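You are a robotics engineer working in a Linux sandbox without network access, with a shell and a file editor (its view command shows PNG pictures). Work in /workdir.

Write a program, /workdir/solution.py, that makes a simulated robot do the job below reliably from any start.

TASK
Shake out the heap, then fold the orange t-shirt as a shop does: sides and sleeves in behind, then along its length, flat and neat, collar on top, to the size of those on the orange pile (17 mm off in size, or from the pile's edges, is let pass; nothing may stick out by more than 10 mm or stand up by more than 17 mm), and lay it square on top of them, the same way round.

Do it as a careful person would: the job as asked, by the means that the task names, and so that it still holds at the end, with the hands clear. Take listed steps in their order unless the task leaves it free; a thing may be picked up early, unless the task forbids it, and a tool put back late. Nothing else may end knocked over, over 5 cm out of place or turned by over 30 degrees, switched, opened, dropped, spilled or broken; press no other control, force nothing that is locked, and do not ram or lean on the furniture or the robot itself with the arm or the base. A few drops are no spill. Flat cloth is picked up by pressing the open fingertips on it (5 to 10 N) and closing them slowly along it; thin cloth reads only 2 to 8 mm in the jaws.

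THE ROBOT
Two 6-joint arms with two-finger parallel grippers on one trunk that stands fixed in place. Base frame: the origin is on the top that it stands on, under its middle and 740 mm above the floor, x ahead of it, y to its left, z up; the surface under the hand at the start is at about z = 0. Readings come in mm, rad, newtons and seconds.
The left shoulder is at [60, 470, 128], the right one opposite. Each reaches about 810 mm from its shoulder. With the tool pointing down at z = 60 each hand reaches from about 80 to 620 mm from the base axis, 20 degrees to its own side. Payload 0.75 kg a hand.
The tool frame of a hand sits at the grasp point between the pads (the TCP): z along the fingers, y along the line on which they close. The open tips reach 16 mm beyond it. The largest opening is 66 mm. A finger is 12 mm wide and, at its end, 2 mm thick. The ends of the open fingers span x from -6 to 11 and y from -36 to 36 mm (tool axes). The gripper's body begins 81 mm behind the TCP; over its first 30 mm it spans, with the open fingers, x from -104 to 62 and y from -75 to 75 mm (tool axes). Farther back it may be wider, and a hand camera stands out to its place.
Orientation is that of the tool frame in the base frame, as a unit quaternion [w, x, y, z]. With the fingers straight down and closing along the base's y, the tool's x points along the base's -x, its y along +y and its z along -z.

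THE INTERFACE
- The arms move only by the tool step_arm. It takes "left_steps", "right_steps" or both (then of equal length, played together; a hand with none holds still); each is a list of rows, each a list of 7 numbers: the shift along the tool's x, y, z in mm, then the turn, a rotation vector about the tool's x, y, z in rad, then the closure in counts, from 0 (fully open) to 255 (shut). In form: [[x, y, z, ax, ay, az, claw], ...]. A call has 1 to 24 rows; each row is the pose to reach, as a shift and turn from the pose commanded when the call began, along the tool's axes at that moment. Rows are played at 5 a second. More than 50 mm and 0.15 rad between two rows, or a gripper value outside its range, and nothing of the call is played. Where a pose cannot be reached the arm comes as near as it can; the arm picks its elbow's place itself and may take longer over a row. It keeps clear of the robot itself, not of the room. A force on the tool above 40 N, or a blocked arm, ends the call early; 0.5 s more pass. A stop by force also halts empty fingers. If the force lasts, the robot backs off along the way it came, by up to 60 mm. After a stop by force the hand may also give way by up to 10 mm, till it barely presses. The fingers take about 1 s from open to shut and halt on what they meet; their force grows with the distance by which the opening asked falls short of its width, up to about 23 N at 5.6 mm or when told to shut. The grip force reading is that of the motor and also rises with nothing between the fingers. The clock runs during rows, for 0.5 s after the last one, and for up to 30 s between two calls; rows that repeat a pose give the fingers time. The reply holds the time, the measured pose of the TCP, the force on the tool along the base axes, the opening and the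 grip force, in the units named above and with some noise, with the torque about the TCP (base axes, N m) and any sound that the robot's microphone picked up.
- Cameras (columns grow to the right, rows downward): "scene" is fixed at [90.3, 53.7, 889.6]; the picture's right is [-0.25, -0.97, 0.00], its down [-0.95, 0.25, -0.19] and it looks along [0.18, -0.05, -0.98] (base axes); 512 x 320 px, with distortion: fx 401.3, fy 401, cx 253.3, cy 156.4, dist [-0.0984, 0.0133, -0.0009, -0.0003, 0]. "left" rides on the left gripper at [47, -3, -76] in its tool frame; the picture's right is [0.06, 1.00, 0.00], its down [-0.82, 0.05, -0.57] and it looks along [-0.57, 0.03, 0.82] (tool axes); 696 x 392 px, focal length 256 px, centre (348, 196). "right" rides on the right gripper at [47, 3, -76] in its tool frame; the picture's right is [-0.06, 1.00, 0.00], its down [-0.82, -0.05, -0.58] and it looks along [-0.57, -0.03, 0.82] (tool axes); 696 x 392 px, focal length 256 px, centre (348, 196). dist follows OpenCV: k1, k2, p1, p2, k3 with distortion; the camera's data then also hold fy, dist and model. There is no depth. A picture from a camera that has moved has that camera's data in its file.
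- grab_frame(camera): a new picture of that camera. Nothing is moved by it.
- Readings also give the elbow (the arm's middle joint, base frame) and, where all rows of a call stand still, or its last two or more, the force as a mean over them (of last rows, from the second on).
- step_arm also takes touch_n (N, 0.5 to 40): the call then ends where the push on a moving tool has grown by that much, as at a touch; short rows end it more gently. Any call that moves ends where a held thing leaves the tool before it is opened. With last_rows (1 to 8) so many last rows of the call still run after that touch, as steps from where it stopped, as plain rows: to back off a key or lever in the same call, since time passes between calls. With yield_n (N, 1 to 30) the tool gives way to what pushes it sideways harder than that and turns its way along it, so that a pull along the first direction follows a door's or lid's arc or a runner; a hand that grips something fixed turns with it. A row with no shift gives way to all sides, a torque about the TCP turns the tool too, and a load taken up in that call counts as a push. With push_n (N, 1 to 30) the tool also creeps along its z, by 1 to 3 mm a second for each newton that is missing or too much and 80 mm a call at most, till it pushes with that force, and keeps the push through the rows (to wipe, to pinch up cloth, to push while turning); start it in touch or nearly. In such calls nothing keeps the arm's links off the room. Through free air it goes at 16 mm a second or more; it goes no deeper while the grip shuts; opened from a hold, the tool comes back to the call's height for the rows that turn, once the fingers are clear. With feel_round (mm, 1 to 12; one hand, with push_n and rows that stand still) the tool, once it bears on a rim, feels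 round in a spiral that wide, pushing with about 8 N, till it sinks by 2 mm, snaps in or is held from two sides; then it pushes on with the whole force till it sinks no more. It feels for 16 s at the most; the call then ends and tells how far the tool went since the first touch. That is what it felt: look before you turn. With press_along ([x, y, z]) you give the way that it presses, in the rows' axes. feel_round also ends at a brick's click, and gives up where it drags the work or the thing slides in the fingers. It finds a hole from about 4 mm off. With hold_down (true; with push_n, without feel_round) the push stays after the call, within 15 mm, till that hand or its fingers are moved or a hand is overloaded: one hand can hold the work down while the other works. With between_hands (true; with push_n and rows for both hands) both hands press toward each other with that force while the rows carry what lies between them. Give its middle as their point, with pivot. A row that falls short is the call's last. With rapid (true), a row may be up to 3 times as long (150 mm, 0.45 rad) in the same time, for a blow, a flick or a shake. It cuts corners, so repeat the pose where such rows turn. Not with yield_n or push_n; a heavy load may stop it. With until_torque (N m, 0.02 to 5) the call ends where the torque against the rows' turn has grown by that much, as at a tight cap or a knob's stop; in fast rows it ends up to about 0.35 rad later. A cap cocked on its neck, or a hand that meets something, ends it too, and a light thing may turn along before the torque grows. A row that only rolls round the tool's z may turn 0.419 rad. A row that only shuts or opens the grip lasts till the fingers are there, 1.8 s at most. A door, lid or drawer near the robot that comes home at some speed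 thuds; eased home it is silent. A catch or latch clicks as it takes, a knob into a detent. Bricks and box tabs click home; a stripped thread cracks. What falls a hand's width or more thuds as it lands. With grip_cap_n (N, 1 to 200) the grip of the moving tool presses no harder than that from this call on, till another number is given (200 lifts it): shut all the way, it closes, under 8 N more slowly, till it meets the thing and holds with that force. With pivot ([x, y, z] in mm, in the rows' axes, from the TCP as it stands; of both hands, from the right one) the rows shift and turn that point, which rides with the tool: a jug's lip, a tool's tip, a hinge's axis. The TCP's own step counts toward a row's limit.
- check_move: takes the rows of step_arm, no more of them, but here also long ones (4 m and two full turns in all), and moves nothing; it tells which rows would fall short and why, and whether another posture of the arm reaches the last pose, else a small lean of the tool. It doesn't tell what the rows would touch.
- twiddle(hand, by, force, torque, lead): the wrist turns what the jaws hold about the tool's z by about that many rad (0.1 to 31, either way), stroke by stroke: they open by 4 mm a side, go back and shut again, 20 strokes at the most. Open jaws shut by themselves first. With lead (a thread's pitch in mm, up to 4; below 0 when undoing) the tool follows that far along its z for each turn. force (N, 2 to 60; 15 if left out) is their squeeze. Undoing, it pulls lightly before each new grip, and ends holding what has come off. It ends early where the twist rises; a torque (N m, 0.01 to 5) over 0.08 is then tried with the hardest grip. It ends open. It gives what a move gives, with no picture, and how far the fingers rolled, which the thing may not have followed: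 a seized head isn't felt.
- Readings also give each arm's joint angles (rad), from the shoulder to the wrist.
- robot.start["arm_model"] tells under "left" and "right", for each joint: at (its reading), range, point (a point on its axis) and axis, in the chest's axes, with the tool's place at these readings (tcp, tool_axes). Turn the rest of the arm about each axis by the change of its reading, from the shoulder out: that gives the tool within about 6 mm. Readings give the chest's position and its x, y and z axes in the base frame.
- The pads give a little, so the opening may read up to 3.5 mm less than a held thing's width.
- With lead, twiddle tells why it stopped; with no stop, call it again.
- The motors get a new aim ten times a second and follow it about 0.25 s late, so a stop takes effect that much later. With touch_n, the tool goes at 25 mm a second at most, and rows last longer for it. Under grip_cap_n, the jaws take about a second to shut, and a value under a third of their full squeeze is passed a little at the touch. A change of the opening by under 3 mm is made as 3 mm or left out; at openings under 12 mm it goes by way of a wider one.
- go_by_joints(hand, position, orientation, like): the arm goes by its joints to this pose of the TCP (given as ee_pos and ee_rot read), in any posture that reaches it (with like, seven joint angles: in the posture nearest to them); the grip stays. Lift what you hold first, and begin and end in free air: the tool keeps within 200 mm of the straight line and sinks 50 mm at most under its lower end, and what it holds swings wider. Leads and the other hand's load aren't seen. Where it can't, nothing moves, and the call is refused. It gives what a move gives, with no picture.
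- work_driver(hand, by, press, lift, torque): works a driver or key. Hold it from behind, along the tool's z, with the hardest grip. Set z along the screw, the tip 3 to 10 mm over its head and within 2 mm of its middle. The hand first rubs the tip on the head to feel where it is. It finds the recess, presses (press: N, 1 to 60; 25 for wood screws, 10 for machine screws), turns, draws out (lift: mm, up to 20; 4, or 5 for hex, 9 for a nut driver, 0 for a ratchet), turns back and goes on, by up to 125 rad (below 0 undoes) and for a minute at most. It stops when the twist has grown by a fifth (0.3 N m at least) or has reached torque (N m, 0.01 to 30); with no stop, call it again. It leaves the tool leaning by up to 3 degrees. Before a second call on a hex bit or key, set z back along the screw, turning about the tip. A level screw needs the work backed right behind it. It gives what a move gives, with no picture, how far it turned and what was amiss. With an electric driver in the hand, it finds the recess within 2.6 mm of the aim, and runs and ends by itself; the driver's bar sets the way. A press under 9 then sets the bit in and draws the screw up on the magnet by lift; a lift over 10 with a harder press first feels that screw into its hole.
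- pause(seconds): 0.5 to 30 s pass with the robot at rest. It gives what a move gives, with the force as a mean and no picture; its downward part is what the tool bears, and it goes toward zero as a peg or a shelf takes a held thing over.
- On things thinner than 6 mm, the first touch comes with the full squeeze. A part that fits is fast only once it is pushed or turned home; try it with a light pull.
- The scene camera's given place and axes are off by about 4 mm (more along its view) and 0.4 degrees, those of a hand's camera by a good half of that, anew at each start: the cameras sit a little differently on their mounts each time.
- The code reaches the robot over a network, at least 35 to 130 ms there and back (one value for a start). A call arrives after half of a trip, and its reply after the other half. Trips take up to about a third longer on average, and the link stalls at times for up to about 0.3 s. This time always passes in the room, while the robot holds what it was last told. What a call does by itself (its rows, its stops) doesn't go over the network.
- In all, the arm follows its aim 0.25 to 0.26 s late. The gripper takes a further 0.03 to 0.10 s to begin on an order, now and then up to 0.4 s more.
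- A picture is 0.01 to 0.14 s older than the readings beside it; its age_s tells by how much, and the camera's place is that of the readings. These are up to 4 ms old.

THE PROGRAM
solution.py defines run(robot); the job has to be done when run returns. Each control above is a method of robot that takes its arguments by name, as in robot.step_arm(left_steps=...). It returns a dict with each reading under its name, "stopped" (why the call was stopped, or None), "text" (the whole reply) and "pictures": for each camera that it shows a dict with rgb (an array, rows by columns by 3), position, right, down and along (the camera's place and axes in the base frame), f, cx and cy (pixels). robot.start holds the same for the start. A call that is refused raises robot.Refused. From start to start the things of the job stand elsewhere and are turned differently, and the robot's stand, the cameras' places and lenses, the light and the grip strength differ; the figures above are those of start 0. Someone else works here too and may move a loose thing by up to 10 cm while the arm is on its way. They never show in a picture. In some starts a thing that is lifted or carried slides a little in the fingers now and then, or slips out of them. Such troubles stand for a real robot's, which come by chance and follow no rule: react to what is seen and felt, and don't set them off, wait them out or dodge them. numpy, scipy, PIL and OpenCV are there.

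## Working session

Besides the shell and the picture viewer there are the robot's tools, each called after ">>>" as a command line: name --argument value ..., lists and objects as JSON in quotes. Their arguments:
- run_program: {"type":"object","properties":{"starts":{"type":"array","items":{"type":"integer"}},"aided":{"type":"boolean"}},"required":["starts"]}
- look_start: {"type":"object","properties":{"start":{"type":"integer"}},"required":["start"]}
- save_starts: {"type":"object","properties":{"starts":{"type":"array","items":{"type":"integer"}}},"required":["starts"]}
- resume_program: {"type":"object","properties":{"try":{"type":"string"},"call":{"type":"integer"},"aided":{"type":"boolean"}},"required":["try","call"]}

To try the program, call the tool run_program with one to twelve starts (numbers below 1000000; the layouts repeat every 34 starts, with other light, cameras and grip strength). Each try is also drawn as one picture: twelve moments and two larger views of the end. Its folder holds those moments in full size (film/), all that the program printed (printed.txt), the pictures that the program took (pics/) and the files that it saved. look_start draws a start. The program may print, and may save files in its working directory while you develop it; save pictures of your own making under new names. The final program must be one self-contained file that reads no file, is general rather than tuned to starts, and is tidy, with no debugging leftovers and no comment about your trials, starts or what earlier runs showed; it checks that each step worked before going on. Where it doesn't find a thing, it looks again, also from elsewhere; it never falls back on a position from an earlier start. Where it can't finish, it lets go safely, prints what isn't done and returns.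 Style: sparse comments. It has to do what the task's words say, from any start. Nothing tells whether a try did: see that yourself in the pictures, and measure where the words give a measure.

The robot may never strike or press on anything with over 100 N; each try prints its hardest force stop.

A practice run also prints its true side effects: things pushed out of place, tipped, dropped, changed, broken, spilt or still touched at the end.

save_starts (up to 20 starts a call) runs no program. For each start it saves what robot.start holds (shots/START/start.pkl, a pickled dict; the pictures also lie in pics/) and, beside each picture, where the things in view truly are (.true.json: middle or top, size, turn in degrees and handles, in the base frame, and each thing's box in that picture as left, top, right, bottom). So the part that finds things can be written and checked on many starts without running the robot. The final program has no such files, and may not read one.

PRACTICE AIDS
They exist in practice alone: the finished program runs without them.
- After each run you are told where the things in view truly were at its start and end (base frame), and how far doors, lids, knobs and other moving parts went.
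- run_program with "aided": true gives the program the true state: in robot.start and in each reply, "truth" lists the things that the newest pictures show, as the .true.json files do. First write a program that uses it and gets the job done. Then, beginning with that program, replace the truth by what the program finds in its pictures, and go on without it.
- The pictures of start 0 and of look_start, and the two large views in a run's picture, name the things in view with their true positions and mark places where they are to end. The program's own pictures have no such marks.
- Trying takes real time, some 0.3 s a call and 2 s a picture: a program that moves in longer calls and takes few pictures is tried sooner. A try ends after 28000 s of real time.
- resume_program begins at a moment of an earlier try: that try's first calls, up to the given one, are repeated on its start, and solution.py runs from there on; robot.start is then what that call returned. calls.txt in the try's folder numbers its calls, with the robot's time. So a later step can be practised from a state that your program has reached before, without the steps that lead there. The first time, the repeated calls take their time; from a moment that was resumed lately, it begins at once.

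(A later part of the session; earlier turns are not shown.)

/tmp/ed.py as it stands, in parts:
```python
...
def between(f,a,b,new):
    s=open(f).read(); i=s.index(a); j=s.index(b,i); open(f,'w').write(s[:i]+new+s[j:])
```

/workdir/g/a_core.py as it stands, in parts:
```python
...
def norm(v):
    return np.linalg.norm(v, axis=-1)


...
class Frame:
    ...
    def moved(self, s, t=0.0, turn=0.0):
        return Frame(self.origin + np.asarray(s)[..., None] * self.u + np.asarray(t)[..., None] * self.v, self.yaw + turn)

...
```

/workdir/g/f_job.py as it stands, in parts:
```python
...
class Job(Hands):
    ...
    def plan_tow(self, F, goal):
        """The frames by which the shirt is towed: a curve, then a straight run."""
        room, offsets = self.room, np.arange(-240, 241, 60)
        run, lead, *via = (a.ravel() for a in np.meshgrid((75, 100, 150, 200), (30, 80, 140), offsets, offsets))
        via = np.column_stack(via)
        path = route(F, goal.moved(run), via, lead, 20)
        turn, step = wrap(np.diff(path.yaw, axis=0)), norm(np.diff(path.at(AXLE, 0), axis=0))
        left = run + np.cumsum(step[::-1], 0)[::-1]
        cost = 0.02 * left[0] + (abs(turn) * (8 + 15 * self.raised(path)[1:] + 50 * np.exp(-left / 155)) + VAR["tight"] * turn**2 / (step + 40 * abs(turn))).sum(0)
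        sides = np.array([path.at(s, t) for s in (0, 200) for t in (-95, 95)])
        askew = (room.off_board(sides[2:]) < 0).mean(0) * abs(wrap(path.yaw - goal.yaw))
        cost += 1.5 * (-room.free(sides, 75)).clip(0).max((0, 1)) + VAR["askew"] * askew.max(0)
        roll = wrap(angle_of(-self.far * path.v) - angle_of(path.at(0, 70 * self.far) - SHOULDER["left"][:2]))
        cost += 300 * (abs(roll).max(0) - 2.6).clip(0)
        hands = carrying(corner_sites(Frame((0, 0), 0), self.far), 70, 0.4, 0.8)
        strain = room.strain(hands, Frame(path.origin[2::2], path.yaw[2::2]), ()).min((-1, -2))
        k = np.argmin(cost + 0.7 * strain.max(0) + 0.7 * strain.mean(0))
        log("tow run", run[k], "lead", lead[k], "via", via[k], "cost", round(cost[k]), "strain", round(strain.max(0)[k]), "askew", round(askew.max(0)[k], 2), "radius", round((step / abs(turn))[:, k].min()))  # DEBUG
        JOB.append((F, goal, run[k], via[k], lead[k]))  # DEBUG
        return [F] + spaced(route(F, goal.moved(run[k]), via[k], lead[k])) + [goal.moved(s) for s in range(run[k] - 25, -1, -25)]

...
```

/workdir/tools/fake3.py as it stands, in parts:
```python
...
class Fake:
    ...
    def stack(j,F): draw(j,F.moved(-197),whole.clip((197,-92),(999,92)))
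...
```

```bash
cd /workdir; cat g/b_see.py g/c_find.py
```

```text
def project(cam, P):
    P = P - cam["position"]
    z = np.maximum(P @ cam["along"], 1e-3)
    x, y = P @ cam["right"] / z, P @ cam["down"] / z
    if cam.get("dist") is not None:
        k1, k2, p1, p2, k3 = cam["dist"]
        r2 = np.minimum(x * x + y * y, 2.0)
        g = 1 + r2 * (k1 + r2 * (k2 + r2 * k3))
        x, y = x * g + 2 * p1 * x * y + p2 * (r2 + 2 * x * x), y * g + p1 * (r2 + 2 * y * y) + 2 * p2 * x * y
    return np.stack([cam["f"] * x + cam["cx"], cam.get("fy", cam["f"]) * y + cam["cy"]], -1)


def patch(centre, radius, res=2.0, yaw=0.0):
    """A square grid of table points; its first index runs along `yaw`, its second to the left of that."""
    k = np.arange(-radius, radius + res / 2, res)
    return centre + k[:, None, None] * heading(yaw) + k[None, :, None] * left_of(heading(yaw))


def depth_in(P, centre, yaw, size):
    """How far points lie inside a rectangle; negative outside it."""
    d = heading(yaw)
    a, b = size[0] / 2 - abs((P - centre) @ d), size[1] / 2 - abs((P - centre) @ left_of(d))
    return np.where((a < 0) & (b < 0), -np.hypot(a, b), np.minimum(a, b))


def climb(score, start, steps, rounds=5):
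    """Pattern search for the maximum of `score`."""
    x, best = np.array(start, float), score(np.array(start, float))
    for steps in np.multiply.outer(0.5 ** np.arange(rounds), np.diag(steps)):
        for _ in range(12):
            value, y = max(((score(x + s), x + s) for s in (*steps, *-steps)), key=lambda o: o[0])
            if value <= best:
                break
            best, x = value, y
    return x, best


class Picture:
    """A camera picture sorted into layers: +1 where orange (or blue), -1 where not, 0 where the robot hides it."""

    def __init__(self, cam):
        self.cam = cam
        rgb = cv2.GaussianBlur(cam["rgb"].astype(np.float32), (0, 0), 0.7) + 3
        warm, bright = np.log(rgb[..., 0] / rgb[..., 2]), rgb.max(-1)
        light = np.percentile(bright, 85)
        plain = (bright > 0.45 * light) & (warm > -0.25) & (warm < 0.5)
        warm -= np.median(warm[plain]) if plain.sum() > 500 else 0.1
        orange, blue = np.clip((warm - 0.45) / 0.25, -1, 1), np.clip((-warm - 0.25) / 0.12, -1, 1)
        dark = (bright < 0.36 * light) & (orange < 0.5) & ((blue < 0.5) | (bright < 0.2 * light))
        dark = cv2.dilate(cv2.morphologyEx(dark.astype(np.uint8), cv2.MORPH_OPEN, np.ones((3, 3))), np.ones((5, 5)))
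        seen = 1 - dark.astype(np.float32)
        self.layers = {"orange": orange * seen, "blue": blue * seen, "seen": seen, "light": np.log(rgb[..., 0])}

    def at(self, P, z, layer="orange"):
        uv = project(self.cam, np.stack(np.broadcast_arrays(P[..., 0], P[..., 1], z), -1)).clip(-9, 9999).astype(np.float32)
        uv = uv.reshape(-1, P.shape[-2] if P.ndim > 1 else 1, 2)
        return cv2.remap(self.layers[layer], uv, None, cv2.INTER_LINEAR).reshape(P.shape[:-1])

    def lifted(self, P, z, to):
        """Where the sight lines to points at height z pass the height `to`."""
        eye = self.cam["position"]
        return eye[:2] + (P - eye[:2]) * (eye[2] - to) / (eye[2] - z)


class Map:
    """Pictures read as one map of cloth that reaches from z - half to z + half: +1 on it, -1 off it, 0 where none shows it."""

    def __init__(self, pictures, z, half=0.0, pile=None):
        self.pictures, self.z, self.half, self.pile = list(pictures), z, half, pile

    def at(self, P, layer="orange"):
        found, unseen = np.zeros(P.shape[:-1], np.float32), np.ones(P.shape[:-1], bool)
        for picture in self.pictures:
            value, seen = picture.at(P, self.z, layer), picture.at(P, self.z, "seen") > 0.99
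            if self.half and layer == "orange":
                value = np.minimum(*(picture.at(P, self.z + k * self.half) for k in (-1, 1)))
            if self.pile and layer == "orange":
                size = (self.pile.origin, self.pile.yaw, PILE + 38)
                value[np.maximum(depth_in(P, *size), depth_in(picture.lifted(P, self.z, PILE_TOP), *size)) > 0] = -1
            found[unseen & seen] = value[unseen & seen]
            unseen &= ~seen
        return found

    def add(self, picture, centre):
        """Adds a hand's picture, its camera turned so that it agrees with the others round `centre`."""
        P, cam = patch(centre, 200, 5.0), picture.cam
        known = self.at(P)

        def agreement(turn):
            Q = Rotation.from_rotvec(turn).as_matrix()
            picture.cam = {**cam, **{k: Q @ cam[k] for k in ("right", "down", "along")}}
            return (picture.at(P, self.z) * known - abs(picture.at(P, self.z) * known)).sum() - 3e3 * turn @ turn

        agreement(climb(agreement, (0, 0, 0), (0.04, 0.04, 0.04))[0])
        self.pictures.append(picture)

    def shows(self, P):
        return self.at(P, "seen") > 0.5

    def rim(self, inside, out, far=120):
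        """Where the cloth ends on the way from `inside` along `out`; None if that is not seen."""
        s = self.at(inside + np.arange(0, far, 1.0)[:, None] * out)
        off = np.flatnonzero(np.convolve(s < -0.3, np.ones(6), "valid") == 6)
        on = np.flatnonzero(s[:off[0]] > 0.2) if len(off) else []
        if not len(on) or off[0] - on[-1] > 8:
            return None
        return inside + (on[-1] + off[0]) / 2 * out

    def edge(self, inside, out, half, far=120):
        """A straight piece of outline as (point, outward normal), sought across +-half; None if not seen."""
        along = left_of(out)
        found = [self.rim(inside + s * along, out, far) for s in np.linspace(-half, half, 21)]
        found = np.array([p - inside for p in found if p is not None]).reshape(-1, 2)
        if len(found) < 8:
            return None
        s, d = found @ along, found @ out
        i, j = np.triu_indices(len(s), 3)
        slope = np.median((d[j] - d[i]) / (s[j] - s[i]))
        return inside + np.median(d - slope * s) * out, unit(out - slope * along)

    def outline(self, centre, radius, res=1.5):
        """The outline of the largest piece of cloth round `centre`; None if there is none."""
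        mask = cv2.morphologyEx((self.at(patch(centre, radius, res)) > 0).astype(np.uint8), cv2.MORPH_OPEN, np.ones((3, 3)))
        largest = max(cv2.findContours(mask, cv2.RETR_EXTERNAL, cv2.CHAIN_APPROX_NONE)[0], key=cv2.contourArea, default=None)
        if largest is None or cv2.contourArea(largest) * res**2 < 2500:
            return None
        return largest[:, 0, ::-1] * res - radius + centre


class Overlay:
    """A picture read as a map of a folded shirt that is partly on the pile; orange that the bare pile showed tells nothing."""

    def __init__(self, picture, bare, surface):
        self.pictures, self.surface = (picture, bare), surface

    def at(self, P):
        levels = [[picture.at(P, self.surface(P) + z) for picture in self.pictures] for z in (6, 18)]
        return np.minimum(*(np.where(before > -0.6, np.minimum(now, 0), now) for now, before in levels))


def meet(a, b):
    return np.linalg.solve(np.array([a[1], b[1]]), [a[0] @ a[1], b[0] @ b[1]])


def shift_between(wide, close, centre, guess, reach=28, radius=70):
    """How far from its place in `wide` the outline round `centre` lies in `close`."""
    near = patch(centre, radius)
    known = (wide.at(near) * np.exp(-norm(near - centre) ** 2 / (2 * 36.0**2))).astype(np.float32)
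    shifts, best = patch(vec(0, 0), reach), (-np.inf, guess)
    for yaw in (0, -0.05, 0.05, -0.1, 0.1):
        seen = close.at(patch(centre + guess, radius + reach, yaw=yaw))
        fit = cv2.matchTemplate(seen, known, cv2.TM_CCORR) - cv2.matchTemplate(abs(seen), abs(known), cv2.TM_CCORR)
        fit = fit / (abs(known).sum() + 1) - 5e-5 * norm(shifts) ** 2 - 0.6 * yaw**2
        k = np.unravel_index(fit.argmax(), fit.shape)
        if fit[k] > best[0]:
            best = fit[k], guess + turned(shifts[k], yaw)
    return best[1]


def follow(before, after, F, guess, first, last, doubt):
    """Where the cloth between two stations along F has gone from one map to the next, expected within `doubt` of the guess."""
    s, t = np.meshgrid(np.arange(first, last, 3.0), np.arange(-130, 131, 3.0))
    known = before.at(F.at(s, t))

    def frame(x):
        return guess.moved(x[0], x[1], (x[1] - x[2]) / 200)

    def score(x):
        both = known * after.at(frame(x).at(s, t))
        return (both - abs(both)).sum() - 20 * norm(vec(x[0], x[1], x[2] - x[1]) / doubt) ** 2

    starts = [(0, t * doubt[1], t * doubt[1] + k * doubt[2]) for t in (-1, 0, 1) for k in (-1.5, 0, 1.5)]
    return frame(climb(score, max(starts, key=lambda x: score(vec(*x))), (12, 12, 12))[0])


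def find_limit(picture):
    """How far ahead the table reaches and whether a wall stands there; None if that is not seen."""
    xs = np.arange(400, 800, 2.0)
    P = np.stack(np.meshgrid(xs, np.arange(-420, 420, 6.0), indexing="ij"), -1)
    bare = (picture.at(P, 0) < -0.99) & (picture.at(P, 0, "blue") < -0.5)
    slope = np.diff(picture.at(P, 0, "light"), axis=0)
    light = np.cumsum([np.median(s[m]) if m.sum() > 5 else 0 for s, m in zip(slope, bare[1:] & bare[:-1])])
    fallen = np.flatnonzero(light[:-18] - light[18:] > 0.15)
    if not len(fallen):
        return None
    k = fallen[0] + 18
    low = k + np.argmin(light[k:k + 12])
    if light[k - 6] - light[k] > 0.12 and light[low:low + 12].max() - light[low] < 0.06:
        return xs[k], False
    return xs[low], True


def spot_pile(pictures):
    """A rough place for the pile, by the blue board under it; None if no board is in view."""
    P, T = patch(vec(200, 0), 700, 6.0), patch(vec(0, 0), 198, 6.0)
    view = Map(pictures, 15)
    orange, blue = view.at(P), view.at(P, "blue")
    bare = ((orange < 0) & (blue < 0)).astype(np.float32)
    if (blue > 0.5).sum() < 25:
        return None
    best = (0, None)
    for yaw in np.arange(0, math.pi, 0.13):
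        board, shirts = (np.clip(depth_in(T, 0, yaw, size) / 6 + 0.5, 0, 1).astype(np.float32) for size in (BOARD, PILE))
        rim, middle, wrong = (cv2.matchTemplate(a, b, cv2.TM_CCORR) for a, b in (
            (blue.clip(0), 2 * board - 3 * shirts), (orange.clip(0), shirts), (bare, board)))
        fit = np.minimum(rim + 0.3 * middle, 4 * np.minimum(rim, middle)) - wrong
        k = np.unravel_index(fit.argmax(), fit.shape)
        if fit[k] > best[0]:
            best = fit[k], Frame(P[k[0] + 33, k[1] + 33], yaw)
    return best[1]


def fit_pile(picture, guess):
    """The pile's frame that best explains its silhouette, and the share of that which is seen."""
    P = patch(guess.origin, 200, 2.5)
    P = P[abs(depth_in(P, guess.origin, guess.yaw, PILE)) < 60]
    seen, levels = picture.at(P[None], 30)[0], [picture.lifted(P, 30, z) for z in (19, 41)]

    def frame(x):
        return Frame(guess.origin + x[:2], guess.yaw + x[2] / 100)

    def score(x):
        F = frame(x)
        depth = np.maximum(*(depth_in(Q, F.origin, F.yaw, PILE - 36) for Q in levels)) + 18
        return seen @ np.clip(depth / 4, -1, 1) - 0.02 * (x * x) @ (1, 1, 3)

    F = frame(climb(score, (0, 0, 0), (8, 8, 6))[0])
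    rim = abs(depth_in(P, F.origin, F.yaw, PILE)) < 12
    return F, float((picture.at(P[None], 30, "seen")[0][rim] > 0.5).mean()) if rim.any() else 0.0


def toward_collar(picture, pile):
    """The pile's frame with v toward the collar, which is the end that shows dark lines."""
    lines = []
    for F in (pile, Frame(pile.origin, wrap(pile.yaw + math.pi))):
        P = patch(F.at(0, 60), 36, 1.5, F.yaw)
        light = picture.at(P, PILE_TOP, "light")
        light = cv2.GaussianBlur(light, (0, 0), 1.5) - cv2.GaussianBlur(light, (0, 0), 5)
        cloth = cv2.erode(picture.at(P, PILE_TOP), np.ones((17, 17))) > 0.5
        lines.append((light[cloth].std() if cloth.mean() > 0.2 else 0.015, F))
    log("collar lines", [round(float(v), 4) for v, _ in lines])  # DEBUG
    return max(lines, key=lambda o: o[0])[1]


def farthest_ends(outline):
    hull = cv2.convexHull(outline.astype(np.float32))[:, 0].astype(float)
    i, j = np.unravel_index(norm(hull[:, None] - hull).argmax(), (len(hull),) * 2)
    return hull[i], hull[j]


def corner(view, tip, radius=32):
    """The middle of the cloth round a corner of its outline."""
    P = patch(tip, radius)
    P = P[(view.at(P) > 0) & (norm(P - tip) < radius)]
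    return P.mean(0) if len(P) else tip


def fit_shirt(view, guess):
    """The frame (origin in the middle of the hem) that fits the shirt's far half, and how well, up to 1."""
    line = np.array([(0, 0), HEM, ARMPIT, CUFF_LOW, CUFF, SEAM, COLLAR])
    marks, signs = [], []
    for a, b, weight in zip(line, line[1:], (0.7, 1, 0.3, 0.3, 0.5, 1)):
        along = a + np.arange(0, 1, 6 / norm(b - a))[:, None] * (b - a)
        for off in (-26, -14, -5, 5, 14, 26):
            marks.append(along + off * left_of(unit(b - a)))
            signs.append(np.full(len(along), -weight * np.sign(off)))
    marks, signs = np.concatenate(marks), np.concatenate(signs)
    middle = guess.at(200, 120)

    def frame(x):
        return Frame(middle + x[:2] + turned(guess.origin - middle, x[2] / 200), guess.yaw + x[2] / 200)

    def score(x):
        return view.at(frame(x).at(*marks.T)) @ signs / abs(signs).sum()

    starts = sorted(itertools.product(range(-100, 101, 25), range(-100, 101, 25), range(-120, 121, 30)), key=lambda x: -score(vec(*x)))
    x, fit = max((climb(score, x, (10, 10, 10), 4) for x in starts[:4]), key=lambda o: o[1])
    return frame(x), fit


def find_hem(view, outline):
    """The two corners of the hem and the way from it into the shirt; None unless it lies free."""
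    hull, found = cv2.approxPolyDP(cv2.convexHull(outline.astype(np.float32)), 3, True)[:, 0].astype(float), []
    for a, b in itertools.permutations(hull, 2):
        F = Frame((a + b) / 2, angle_of(b - a))
        if not 260 < norm(b - a) < 340 or F.of(outline)[0].min() < -40:
            continue
        hem = view.edge(F.at(45, 0), -F.u, 125, 80)
        sides = [view.edge(F.at(36, k * 110), k * F.v, 20, 80) for k in (-1, 1)]
        if hem and all(sides) and max(abs(side[1] @ hem[1]) for side in sides) < 0.5:
            corners = [meet(hem, side) for side in sides]
            gaps = [norm(outline - p).min() for p in (*corners, *np.linspace(*corners, 7))]
            found.append((max(gaps) + abs(norm(corners[0] - corners[1]) - 2 * HEM[1]) / 2, corners, -hem[1]))
    flaw, corners, inward = min(found, key=lambda o: o[0], default=(99, None, None))
    log("hem flaw", round(flaw))  # DEBUG
    return (corners, inward) if flaw < 36 else None


def collar_point(outline, F, t):
    """The point of the collar that stands out most, looked for about `t` from the frame's axis."""
    s, across = F.of(outline)
    return outline[np.argmax(np.where(abs(across - t) < 32, s + 0.05 * across, -1e9))]


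def neckline(view, point, F):
    """How clearly the deep neckline of the shirt's front runs from the collar's far point."""
    best = 0.0
    for skew, depth in itertools.product((-0.15, 0, 0.15), (56, 64, 72)):
        G = Frame(point, F.yaw + skew)
        r, a = np.meshgrid(np.linspace(0.65, 1.4, 26), np.linspace(0.4, 1.15, 16))
        P = G.at(-depth * r * np.sin(a), 56 * (r * np.cos(a) - 1))
        light = cv2.blur(view.at(P, "light"), (3, 3))
        for k in range(9, 16):
            dip = np.minimum(light[:, k - 7:k - 3].max(1), light[:, k + 4:k + 8].max(1)) - light[:, k]
            best = max(best, np.percentile(dip, 25))
    return best
```

```bash
cd /workdir; sed -n 258,292p g/f_job.py; cat tools/plans.py; cat tools/ed.py; cat tools/variants.py
```

```text
    def fold_line(self, view, outline, F, collar):
        """The ends of the line of the first fold, at the hem and on the shoulder."""
        side, out = seen(view.edge(F.at(90, 100), F.v, 65, 110), "the shirt's side")
        hem = seen(view.rim(side - 58 * out, -left_of(out), 160), "the hem")
        shoulder = outline[F.of(outline)[1] > F.of(collar)[1] + 15]
        return hem, shoulder[np.argmin(abs(norm(shoulder - collar) - VAR["seam"]))]

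    def turn_over(self, view, hem, seam):
        """Lifts the shirt by the line of the first fold and lays it on its other face, the side and sleeve on top."""
        self.grab(view, line_sites(hem, seam, unit(seam - hem)), 40)
        F, apart = self.folded_at, norm(self.span()) + VAR["line"]

        def line(t, z, lean):
            return {h: self.aim(h, xyz(F.at(15 + apart * (h == "left"), t), z), swung(tool(F.yaw - SIDE[h] * math.pi / 2, 0.3), F.v, lean)) for h in HANDS}

        far = self.farthest_out(F, 320, (400, 340), (0, 340))
        self.move(line(100, 385, 0.1))
        self.shake((0, 0, -70), (0, 0, 0), (0, 0, -70))
        self.move(line(far, 385, 0.5))
        self.move(*[line(far - (far + 77) * k**0.85, 350 - 324 * k, 0.5) for k in (0, *np.linspace(0, 1, 13))], rapid=True)
        self.settle({h: xyz(self.cmd[h].tip[:2] - 15 * F.v, 9) for h in HANDS})
        self.release({h: SIDE[h] * F.u for h in HANDS}, 34)
        log("apart", round(apart))  # DEBUG

    def first_fold(self):
        """Turns the shirt over until it lies flat and face down with its near side folded in."""
        view, outline, F, collar, fit = self.flat_shirt(self.spread_at)
        face_up = neckline(view, collar, F) > 0.02
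        log("neckline", round(neckline(view, collar, F), 4))  # DEBUG
        for _ in range(4):
            hem, seam = self.fold_line(view, outline, F, collar)
            log("line", np.round([F.of(p) for p in (hem, seam, collar)]).tolist(), "length", round(norm(hem - seam)))  # DEBUG
            self.turn_over(view, hem, seam)
            view, outline, F, collar, fit = self.flat_shirt(self.folded_at)
            # The sleeve folded in may hide the neckline, so what showed before the turn counts as well.
# planning only: plans.py "VAR overrides" [layouts]
import sys,pickle,os; sys.path.insert(0,'/workdir/tools')
import numpy as np,cv2,types,build,glib,fake3
from mont import mont
def one(a):
    n,var=a;os.makedirs(f'/tmp/fk/{n}',exist_ok=True);os.chdir(f'/tmp/fk/{n}');open('log.txt','w').close()
    S=types.ModuleType('S');exec(compile(build.source(),'all','exec'),S.__dict__);S.VAR.update(var)
    f=fake3.Fake(n,S);f.cloth=[];j=S.Job(f);S.JOB[:]=j,0;p=f.pile
    if p.origin[1]<0: j.mirror();p=S.Frame(p.origin*(1,-1),-p.yaw)
    j.room.pile,j.room.limit,j.room.wall=p.moved(0,-4),f.limit,f.wall;j.scene=S.Picture(j.picture('scene'));j.far=1 if j.place(226).v[1]>0 else -1
    c=f'/tmp/fk/{n}/plan.pkl'
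    if os.path.exists(c) and not var.get('replan'): j.spread_at,j.folded_at=(S.Frame(*x) for x in pickle.load(open(c,'rb')))
    else: j.plan();pickle.dump([(F.origin,F.yaw) for F in (j.spread_at,j.folded_at)],open(c,'wb'))
    F=j.folded_at;drags=np.arange(110,271,20);drag=drags[j.third_costs(S.Frame(F.origin[None],S.vec(F.yaw)),drags).argmin()]
    G=F.moved(drag+183,0,np.pi);home=j.place(228);stop=j.last_stop(home);j.plan_tow(G,stop)
    fake3.plot(S,f,n)
    return f"{n} {p.origin.round()} drag {drag} "+' '.join(l.strip() for l in open('log.txt') if l.startswith(('last','tow')))
if __name__=='__main__':
    from multiprocessing import Pool
    var=eval('dict('+sys.argv[1]+')');ns=[int(a) for a in sys.argv[2:]] or list(range(34))
    with Pool(2) as p:
        for r in p.imap(one,[(n,var) for n in ns]): print(r)
    mont([cv2.imread(f'/tmp/fk/{n}/plan.png') for n in ns],6,'/workdir/view/a.png',['']*len(ns))
def sub(f,a,b,n=1):
    s=open(f).read(); assert s.count(a)>=1,(f,a); open(f,'w').write(s.replace(a,b) if n==0 else s.replace(a,b,n))
def between(f,a,b,new):
    s=open(f).read(); i=s.index(a); j=s.index(b,i); open(f,'w').write(s[:i]+new+s[j:])
import sys,pickle,numpy as np
# variants.py "{start:{...},...}"
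V=eval(sys.argv[1]);ids={}
for k,n in enumerate(V):
    ids[int(np.asarray(pickle.load(open(f'/workdir/shots/{n}/start.pkl','rb'))['pictures']['scene']['position']).dot([7,13,29]))]=k
assert len(ids)==len(V)
open('/workdir/g/z_variants.txt','w').write(f'VARIANTS = {list(V.values())}\nIDS = {ids}\n')
```

```bash
cd /workdir; python3 - <<'E'
import sys; sys.path.insert(0,'tools')
from ed import *
between('g/f_job.py','    points = np.stack([P.origin','    t = np.linspace(0, 1, n + 1)','''    first, middle = start.moved(-np.minimum(norm(end.origin - start.origin) / 4, 50)), (start.origin + end.origin) / 2 + via
    points = np.stack(np.broadcast_arrays(start.origin, first.origin, middle, end.moved(lead).origin, end.origin))
''')
E
OMP_NUM_THREADS=1 python3 tools/plans.py "askew=80"
```

```text
0 [ 99. 257.] drag 150 last stop 0.0 0.66 tow run 75 lead 140 via [ 60 -60] cost 80 strain 24 askew 0.0 radius 73
1 [345. 298.] drag 150 last stop 0.0 0.66 tow run 75 lead 140 via [-240 -120] cost 117 strain 166 askew 0.0 radius 28
2 [ 20. 252.] drag 130 last stop 0.0 0.66 tow run 200 lead 140 via [120   0] cost 71 strain 20 askew 0.0 radius 45
3 [150. 202.] drag 190 last stop 0.0 0.66 tow run 75 lead 80 via [  0 -60] cost 66 strain 10 askew 0.0 radius 48
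4 [ -7. 217.] drag 210 last stop 0.0 0.66 tow run 150 lead 80 via [  0 -60] cost 53 strain 10 askew 0.0 radius 62
5 [341. 236.] drag 210 last stop 0.0 0.66 tow run 75 lead 140 via [  60 -180] cost 75 strain 10 askew 0.0 radius 73
6 [314. 333.] drag 150 last stop 0.0 0.66 tow run 75 lead 80 via [-240  -60] cost 116 strain 194 askew 0.0 radius 33
7 [315. 154.] drag 230 last stop 0.0 0.66 tow run 75 lead 140 via [   0 -120] cost 103 strain 20 askew 0.0 radius 39
8 [-40. 235.] drag 170 last stop 0.0 0.66 tow run 75 lead 140 via [120   0] cost 69 strain 11 askew 0.0 radius 70
9 [ 78. 217.] drag 210 last stop 0.0 0.66 tow run 75 lead 140 via [0 0] cost 77 strain 16 askew 0.0 radius 51
10 [120. 252.] drag 170 last stop 0.0 0.66 tow run 75 lead 140 via [  0 -60] cost 78 strain 24 askew 0.0 radius 57
11 [181. 209.] drag 250 last stop 0.0 0.66 tow run 75 lead 140 via [   0 -120] cost 100 strain 22 askew 0.0 radius 50
12 [321. 254.] drag 150 last stop 0.0 0.66 tow run 75 lead 140 via [-120  -60] cost 96 strain 24 askew 0.0 radius 46
13 [324. 267.] drag 150 last stop 0.0 0.66 tow run 75 lead 140 via [-120  -60] cost 90 strain 24 askew 0.0 radius 46
14 [190. 245.] drag 210 last stop 0.0 0.66 tow run 75 lead 30 via [120  60] cost 98 strain 22 askew 0.0 radius 38
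15 [252. 191.] drag 210 last stop 0.0 0.66 tow run 75 lead 140 via [  60 -120] cost 129 strain 15 askew 0.0 radius 42
16 [ 89. 270.] drag 150 last stop 0.0 0.66 tow run 100 lead 140 via [   0 -240] cost 85 strain 30 askew 0.0 radius 48
17 [164. 238.] drag 170 last stop 0.0 0.66 tow run 75 lead 30 via [240 180] cost 115 strain 34 askew 0.0 radius 28
18 [ -3. 210.] drag 150 last stop 0.0 0.66 tow run 75 lead 140 via [  60 -180] cost 58 strain 10 askew 0.0 radius 118
19 [  6. 219.] drag 210 last stop 0.0 0.66 tow run 75 lead 140 via [  60 -180] cost 54 strain 10 askew 0.0 radius 81
20 [351. 309.] drag 150 last stop 10.0 0.66 tow run 75 lead 80 via [-240    0] cost 94 strain 36 askew 0.0 radius 39
21 [309. 376.] drag 150 last stop 90.0 0.66 tow run 100 lead 140 via [  0 -60] cost 80 strain 45 askew 0.0 radius 58
22 [331. 136.] drag 230 last stop 0.0 0.66 tow run 75 lead 30 via [-180  120] cost 111 strain 12 askew 0.0 radius 60
23 [-40. 250.] drag 170 last stop 0.0 0.66 tow run 75 lead 140 via [  60 -120] cost 61 strain 24 askew 0.0 radius 108
24 [-96. 222.] drag 110 last stop 90.0 0.33 tow run 200 lead 80 via [  0 -60] cost 47 strain 0 askew 0.0 radius 49
25 [-85. 200.] drag 170 last stop 50.0 0.66 tow run 200 lead 140 via [120   0] cost 62 strain 2 askew 0.0 radius 34
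26 [ 33. 202.] drag 210 last stop 0.0 0.66 tow run 75 lead 140 via [  60 -180] cost 74 strain 11 askew 0.0 radius 76
27 [-70. 235.] drag 170 last stop 20.0 0.66 tow run 75 lead 140 via [120   0] cost 70 strain 13 askew 0.0 radius 81
28 [351. 392.] drag 150 last stop 100.0 0.66 tow run 75 lead 80 via [-240  -60] cost 133 strain 81 askew 0.0 radius 29
29 [ 46. 238.] drag 190 last stop 0.0 0.66 tow run 75 lead 140 via [ 60 -60] cost 63 strain 14 askew 0.0 radius 120
30 [327. 384.] drag 150 last stop 80.0 0.66 tow run 75 lead 140 via [-240 -240] cost 161 strain 159 askew 0.0 radius 16
31 [199. 219.] drag 250 last stop 0.0 0.66 tow run 75 lead 80 via [  0 -60] cost 77 strain 10 askew 0.0 radius 53
32 [351. 156.] drag 230 last stop 0.0 0.66 tow run 75 lead 140 via [-180  120] cost 111 strain 20 askew 0.0 radius 49
33 [-23. 249.] drag 150 last stop 0.0 0.66 tow run 200 lead 140 via [   0 -120] cost 61 strain 20 askew 0.0 radius 64
```

View /workdir/view/a.png

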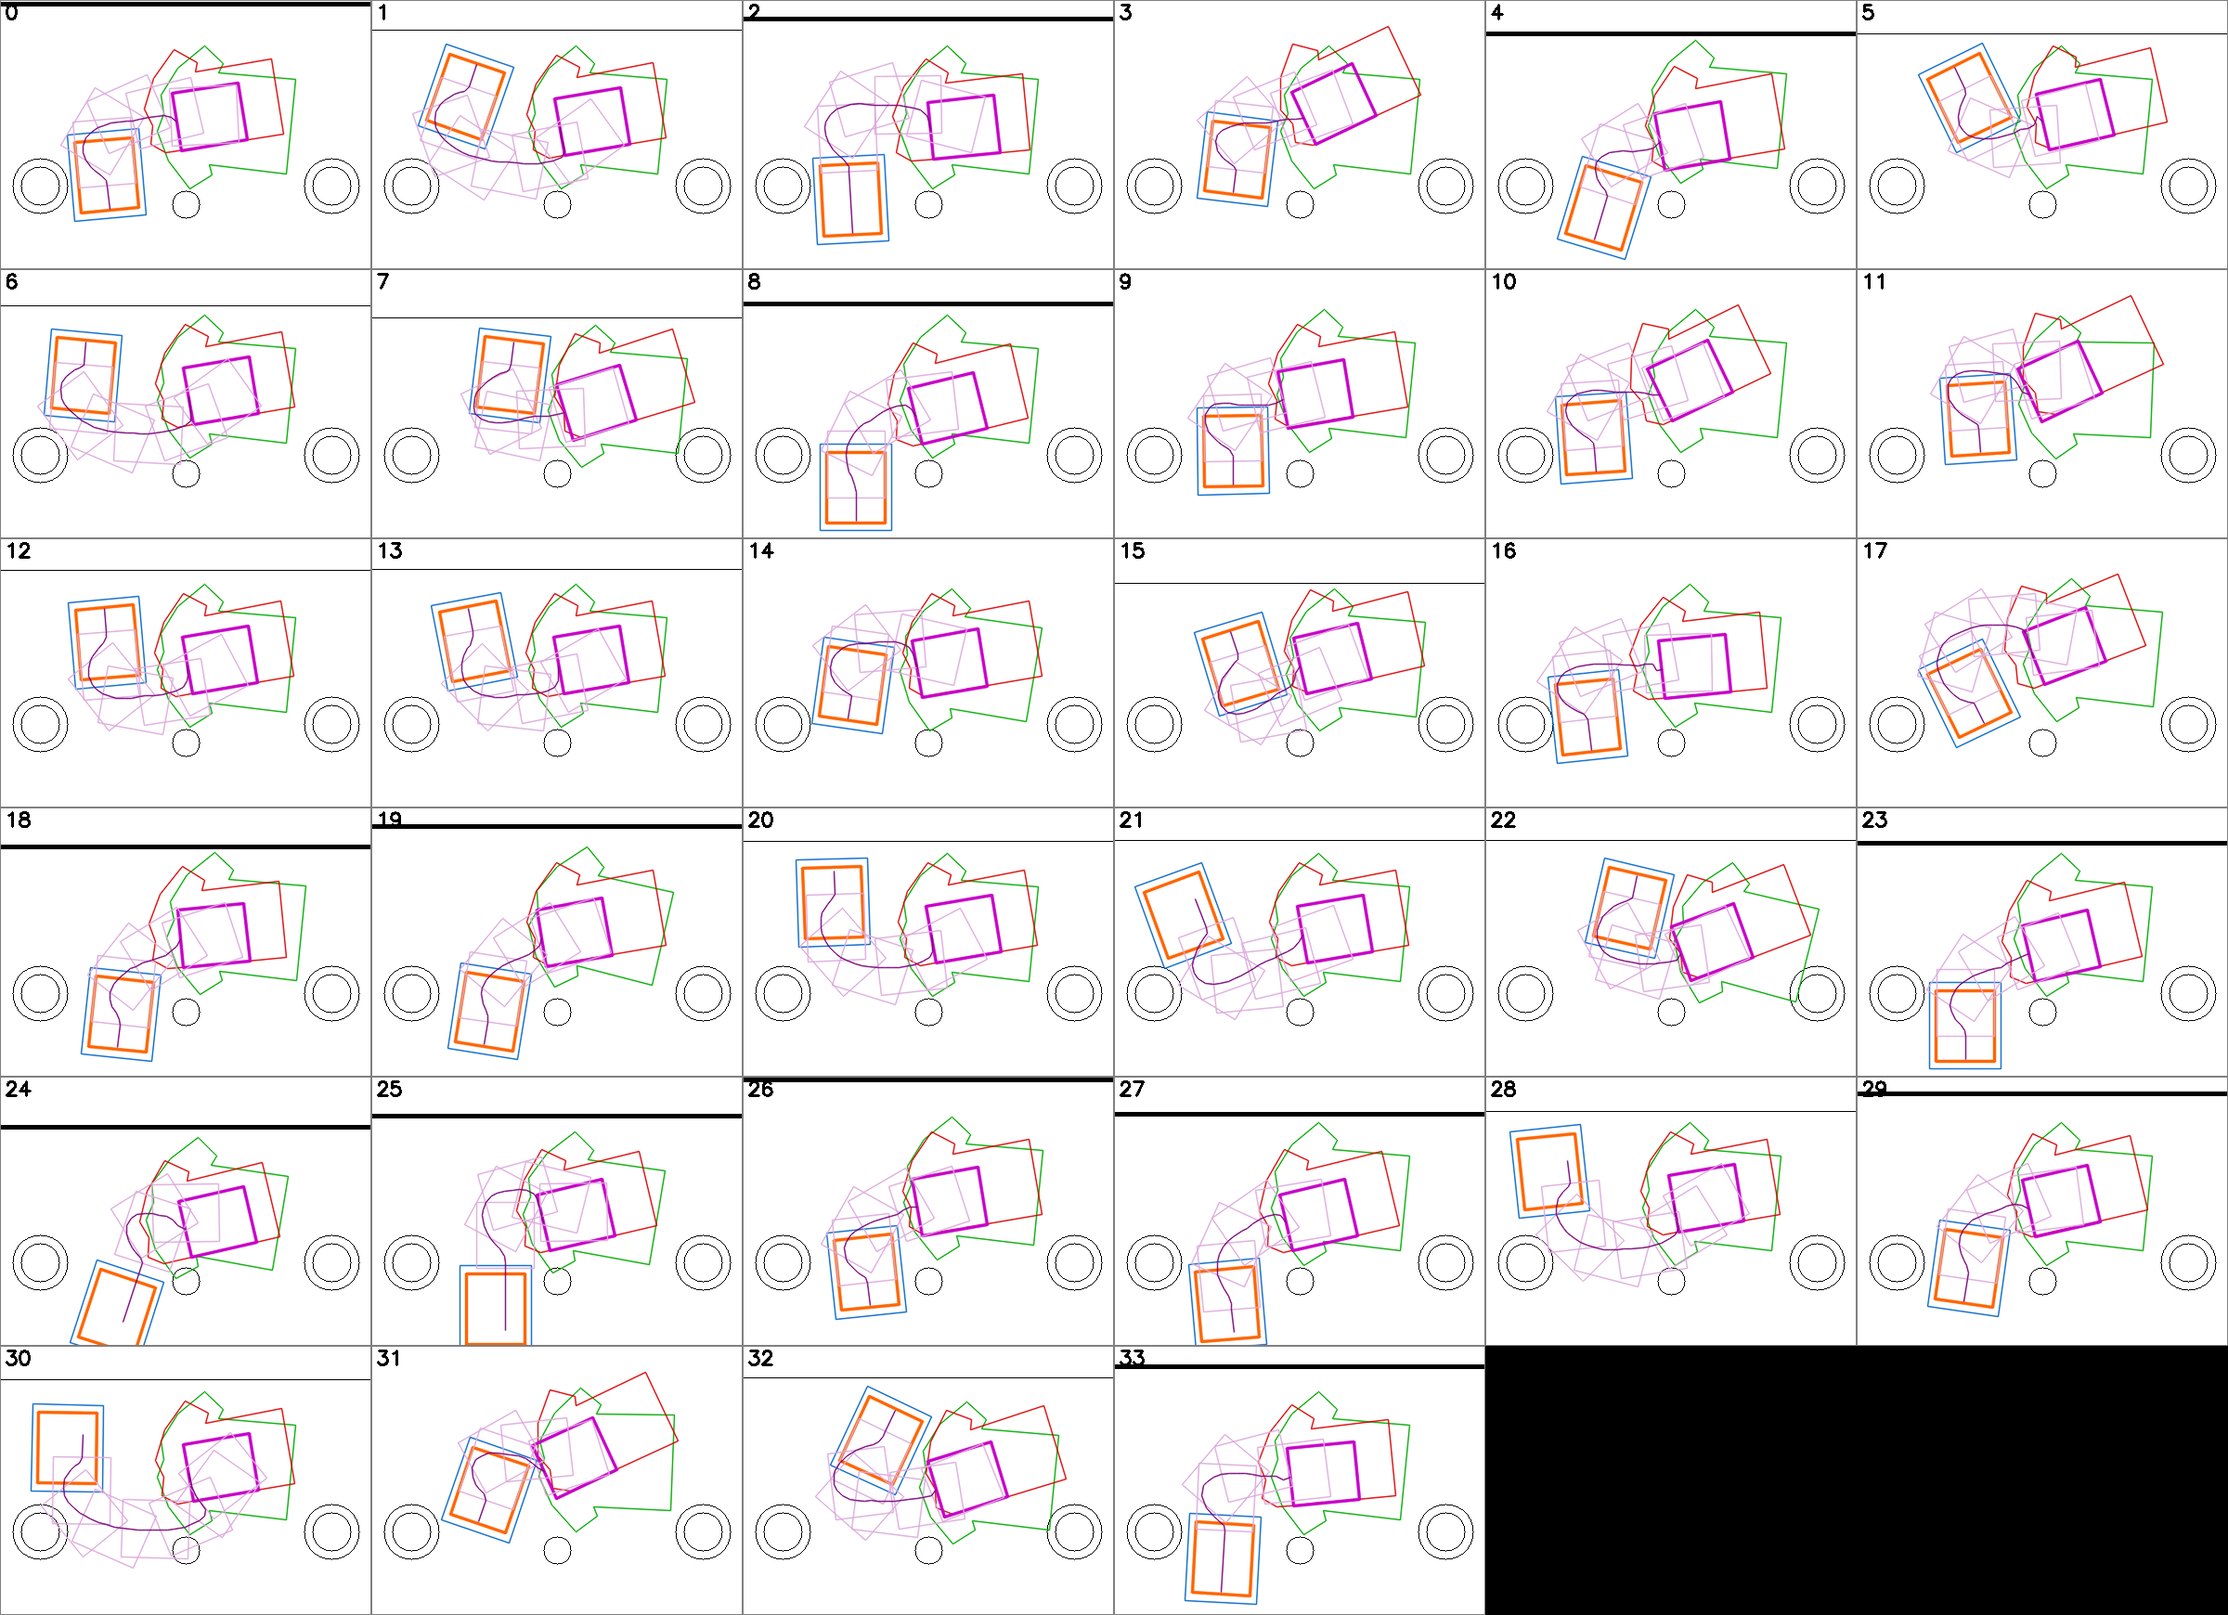

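```bash
cd /workdir; sed -i 's/np.meshgrid((75, 100, 150, 200), (30, 80, 140), offsets, offsets)/np.meshgrid((25, 50, 75, 125, 200), (30, 80, 140), offsets, offsets)/' g/f_job.py; time OMP_NUM_THREADS=1 python3 tools/plans.py "askew=60"
```

```text
0 [ 99. 257.] drag 150 last stop 0.0 0.66 tow run 50 lead 140 via [  60 -120] cost 78 strain 26 askew 0.0 radius 77
1 [345. 298.] drag 150 last stop 0.0 0.66 tow run 25 lead 140 via [-240    0] cost 115 strain 139 askew 0.04 radius 46
2 [ 20. 252.] drag 130 last stop 0.0 0.66 tow run 200 lead 140 via [120   0] cost 71 strain 20 askew 0.0 radius 45
3 [150. 202.] drag 190 last stop 0.0 0.66 tow run 25 lead 140 via [0 0] cost 65 strain 10 askew 0.01 radius 86
4 [ -7. 217.] drag 210 last stop 0.0 0.66 tow run 125 lead 80 via [  0 -60] cost 52 strain 10 askew 0.0 radius 70
5 [341. 236.] drag 210 last stop 0.0 0.66 tow run 75 lead 140 via [  60 -180] cost 75 strain 10 askew 0.0 radius 73
6 [314. 333.] drag 150 last stop 0.0 0.66 tow run 25 lead 140 via [-240    0] cost 103 strain 149 askew 0.03 radius 44
7 [315. 154.] drag 230 last stop 0.0 0.66 tow run 50 lead 140 via [-60 -60] cost 106 strain 13 askew 0.0 radius 48
8 [-40. 235.] drag 170 last stop 0.0 0.66 tow run 50 lead 140 via [120   0] cost 68 strain 10 askew 0.0 radius 86
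9 [ 78. 217.] drag 210 last stop 0.0 0.66 tow run 25 lead 140 via [  60 -120] cost 77 strain 12 askew 0.03 radius 100
10 [120. 252.] drag 170 last stop 0.0 0.66 tow run 25 lead 140 via [60  0] cost 79 strain 20 askew 0.01 radius 86
11 [181. 209.] drag 250 last stop 0.0 0.66 tow run 50 lead 140 via [  0 -60] cost 95 strain 20 askew 0.0 radius 46
12 [321. 254.] drag 150 last stop 0.0 0.66 tow run 50 lead 140 via [-180    0] cost 97 strain 20 askew 0.0 radius 45
13 [324. 267.] drag 150 last stop 0.0 0.66 tow run 50 lead 140 via [-180    0] cost 90 strain 20 askew 0.0 radius 46
14 [190. 245.] drag 210 last stop 0.0 0.66 tow run 25 lead 140 via [   0 -120] cost 90 strain 20 askew 0.04 radius 69
15 [252. 191.] drag 210 last stop 0.0 0.66 tow run 50 lead 140 via [  60 -120] cost 99 strain 18 askew 0.0 radius 45
16 [ 89. 270.] drag 150 last stop 0.0 0.66 tow run 25 lead 140 via [180 120] cost 89 strain 24 askew 0.0 radius 58
17 [164. 238.] drag 170 last stop 0.0 0.66 tow run 25 lead 140 via [  60 -120] cost 114 strain 24 askew 0.07 radius 43
18 [ -3. 210.] drag 150 last stop 0.0 0.66 tow run 75 lead 140 via [  60 -180] cost 58 strain 10 askew 0.0 radius 118
19 [  6. 219.] drag 210 last stop 0.0 0.66 tow run 75 lead 140 via [  60 -180] cost 54 strain 10 askew 0.0 radius 81
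20 [351. 309.] drag 150 last stop 10.0 0.66 tow run 75 lead 80 via [-240    0] cost 94 strain 36 askew 0.0 radius 39
21 [309. 376.] drag 150 last stop 90.0 0.66 tow run 25 lead 30 via [-240   60] cost 85 strain 28 askew 0.0 radius 44
22 [331. 136.] drag 230 last stop 0.0 0.66 tow run 25 lead 80 via [-180  180] cost 110 strain 10 askew 0.0 radius 48
23 [-40. 250.] drag 170 last stop 0.0 0.66 tow run 75 lead 140 via [  60 -120] cost 61 strain 24 askew 0.0 radius 108
24 [-96. 222.] drag 110 last stop 90.0 0.33 tow run 200 lead 80 via [  0 -60] cost 47 strain 0 askew 0.0 radius 49
25 [-85. 200.] drag 170 last stop 50.0 0.66 tow run 200 lead 140 via [120   0] cost 62 strain 2 askew 0.0 radius 34
26 [ 33. 202.] drag 210 last stop 0.0 0.66 tow run 50 lead 140 via [  60 -180] cost 72 strain 10 askew 0.0 radius 81
27 [-70. 235.] drag 170 last stop 20.0 0.66 tow run 50 lead 140 via [120  60] cost 69 strain 10 askew 0.0 radius 103
28 [351. 392.] drag 150 last stop 100.0 0.66 tow run 25 lead 140 via [-240    0] cost 108 strain 66 askew 0.0 radius 39
29 [ 46. 238.] drag 190 last stop 0.0 0.66 tow run 25 lead 140 via [ 60 -60] cost 59 strain 13 askew 0.01 radius 150
30 [327. 384.] drag 150 last stop 80.0 0.66 tow run 25 lead 140 via [-240  -60] cost 127 strain 167 askew 0.0 radius 32
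31 [199. 219.] drag 250 last stop 0.0 0.66 tow run 50 lead 80 via [   0 -120] cost 73 strain 12 askew 0.0 radius 60
32 [351. 156.] drag 230 last stop 0.0 0.66 tow run 25 lead 140 via [-120   60] cost 118 strain 12 askew 0.01 radius 49
33 [-23. 249.] drag 150 last stop 0.0 0.66 tow run 25 lead 140 via [120 -60] cost 59 strain 19 askew 0.0 radius 204
real	0m35.205s
user	0m58.143s
sys	0m8.178s
```

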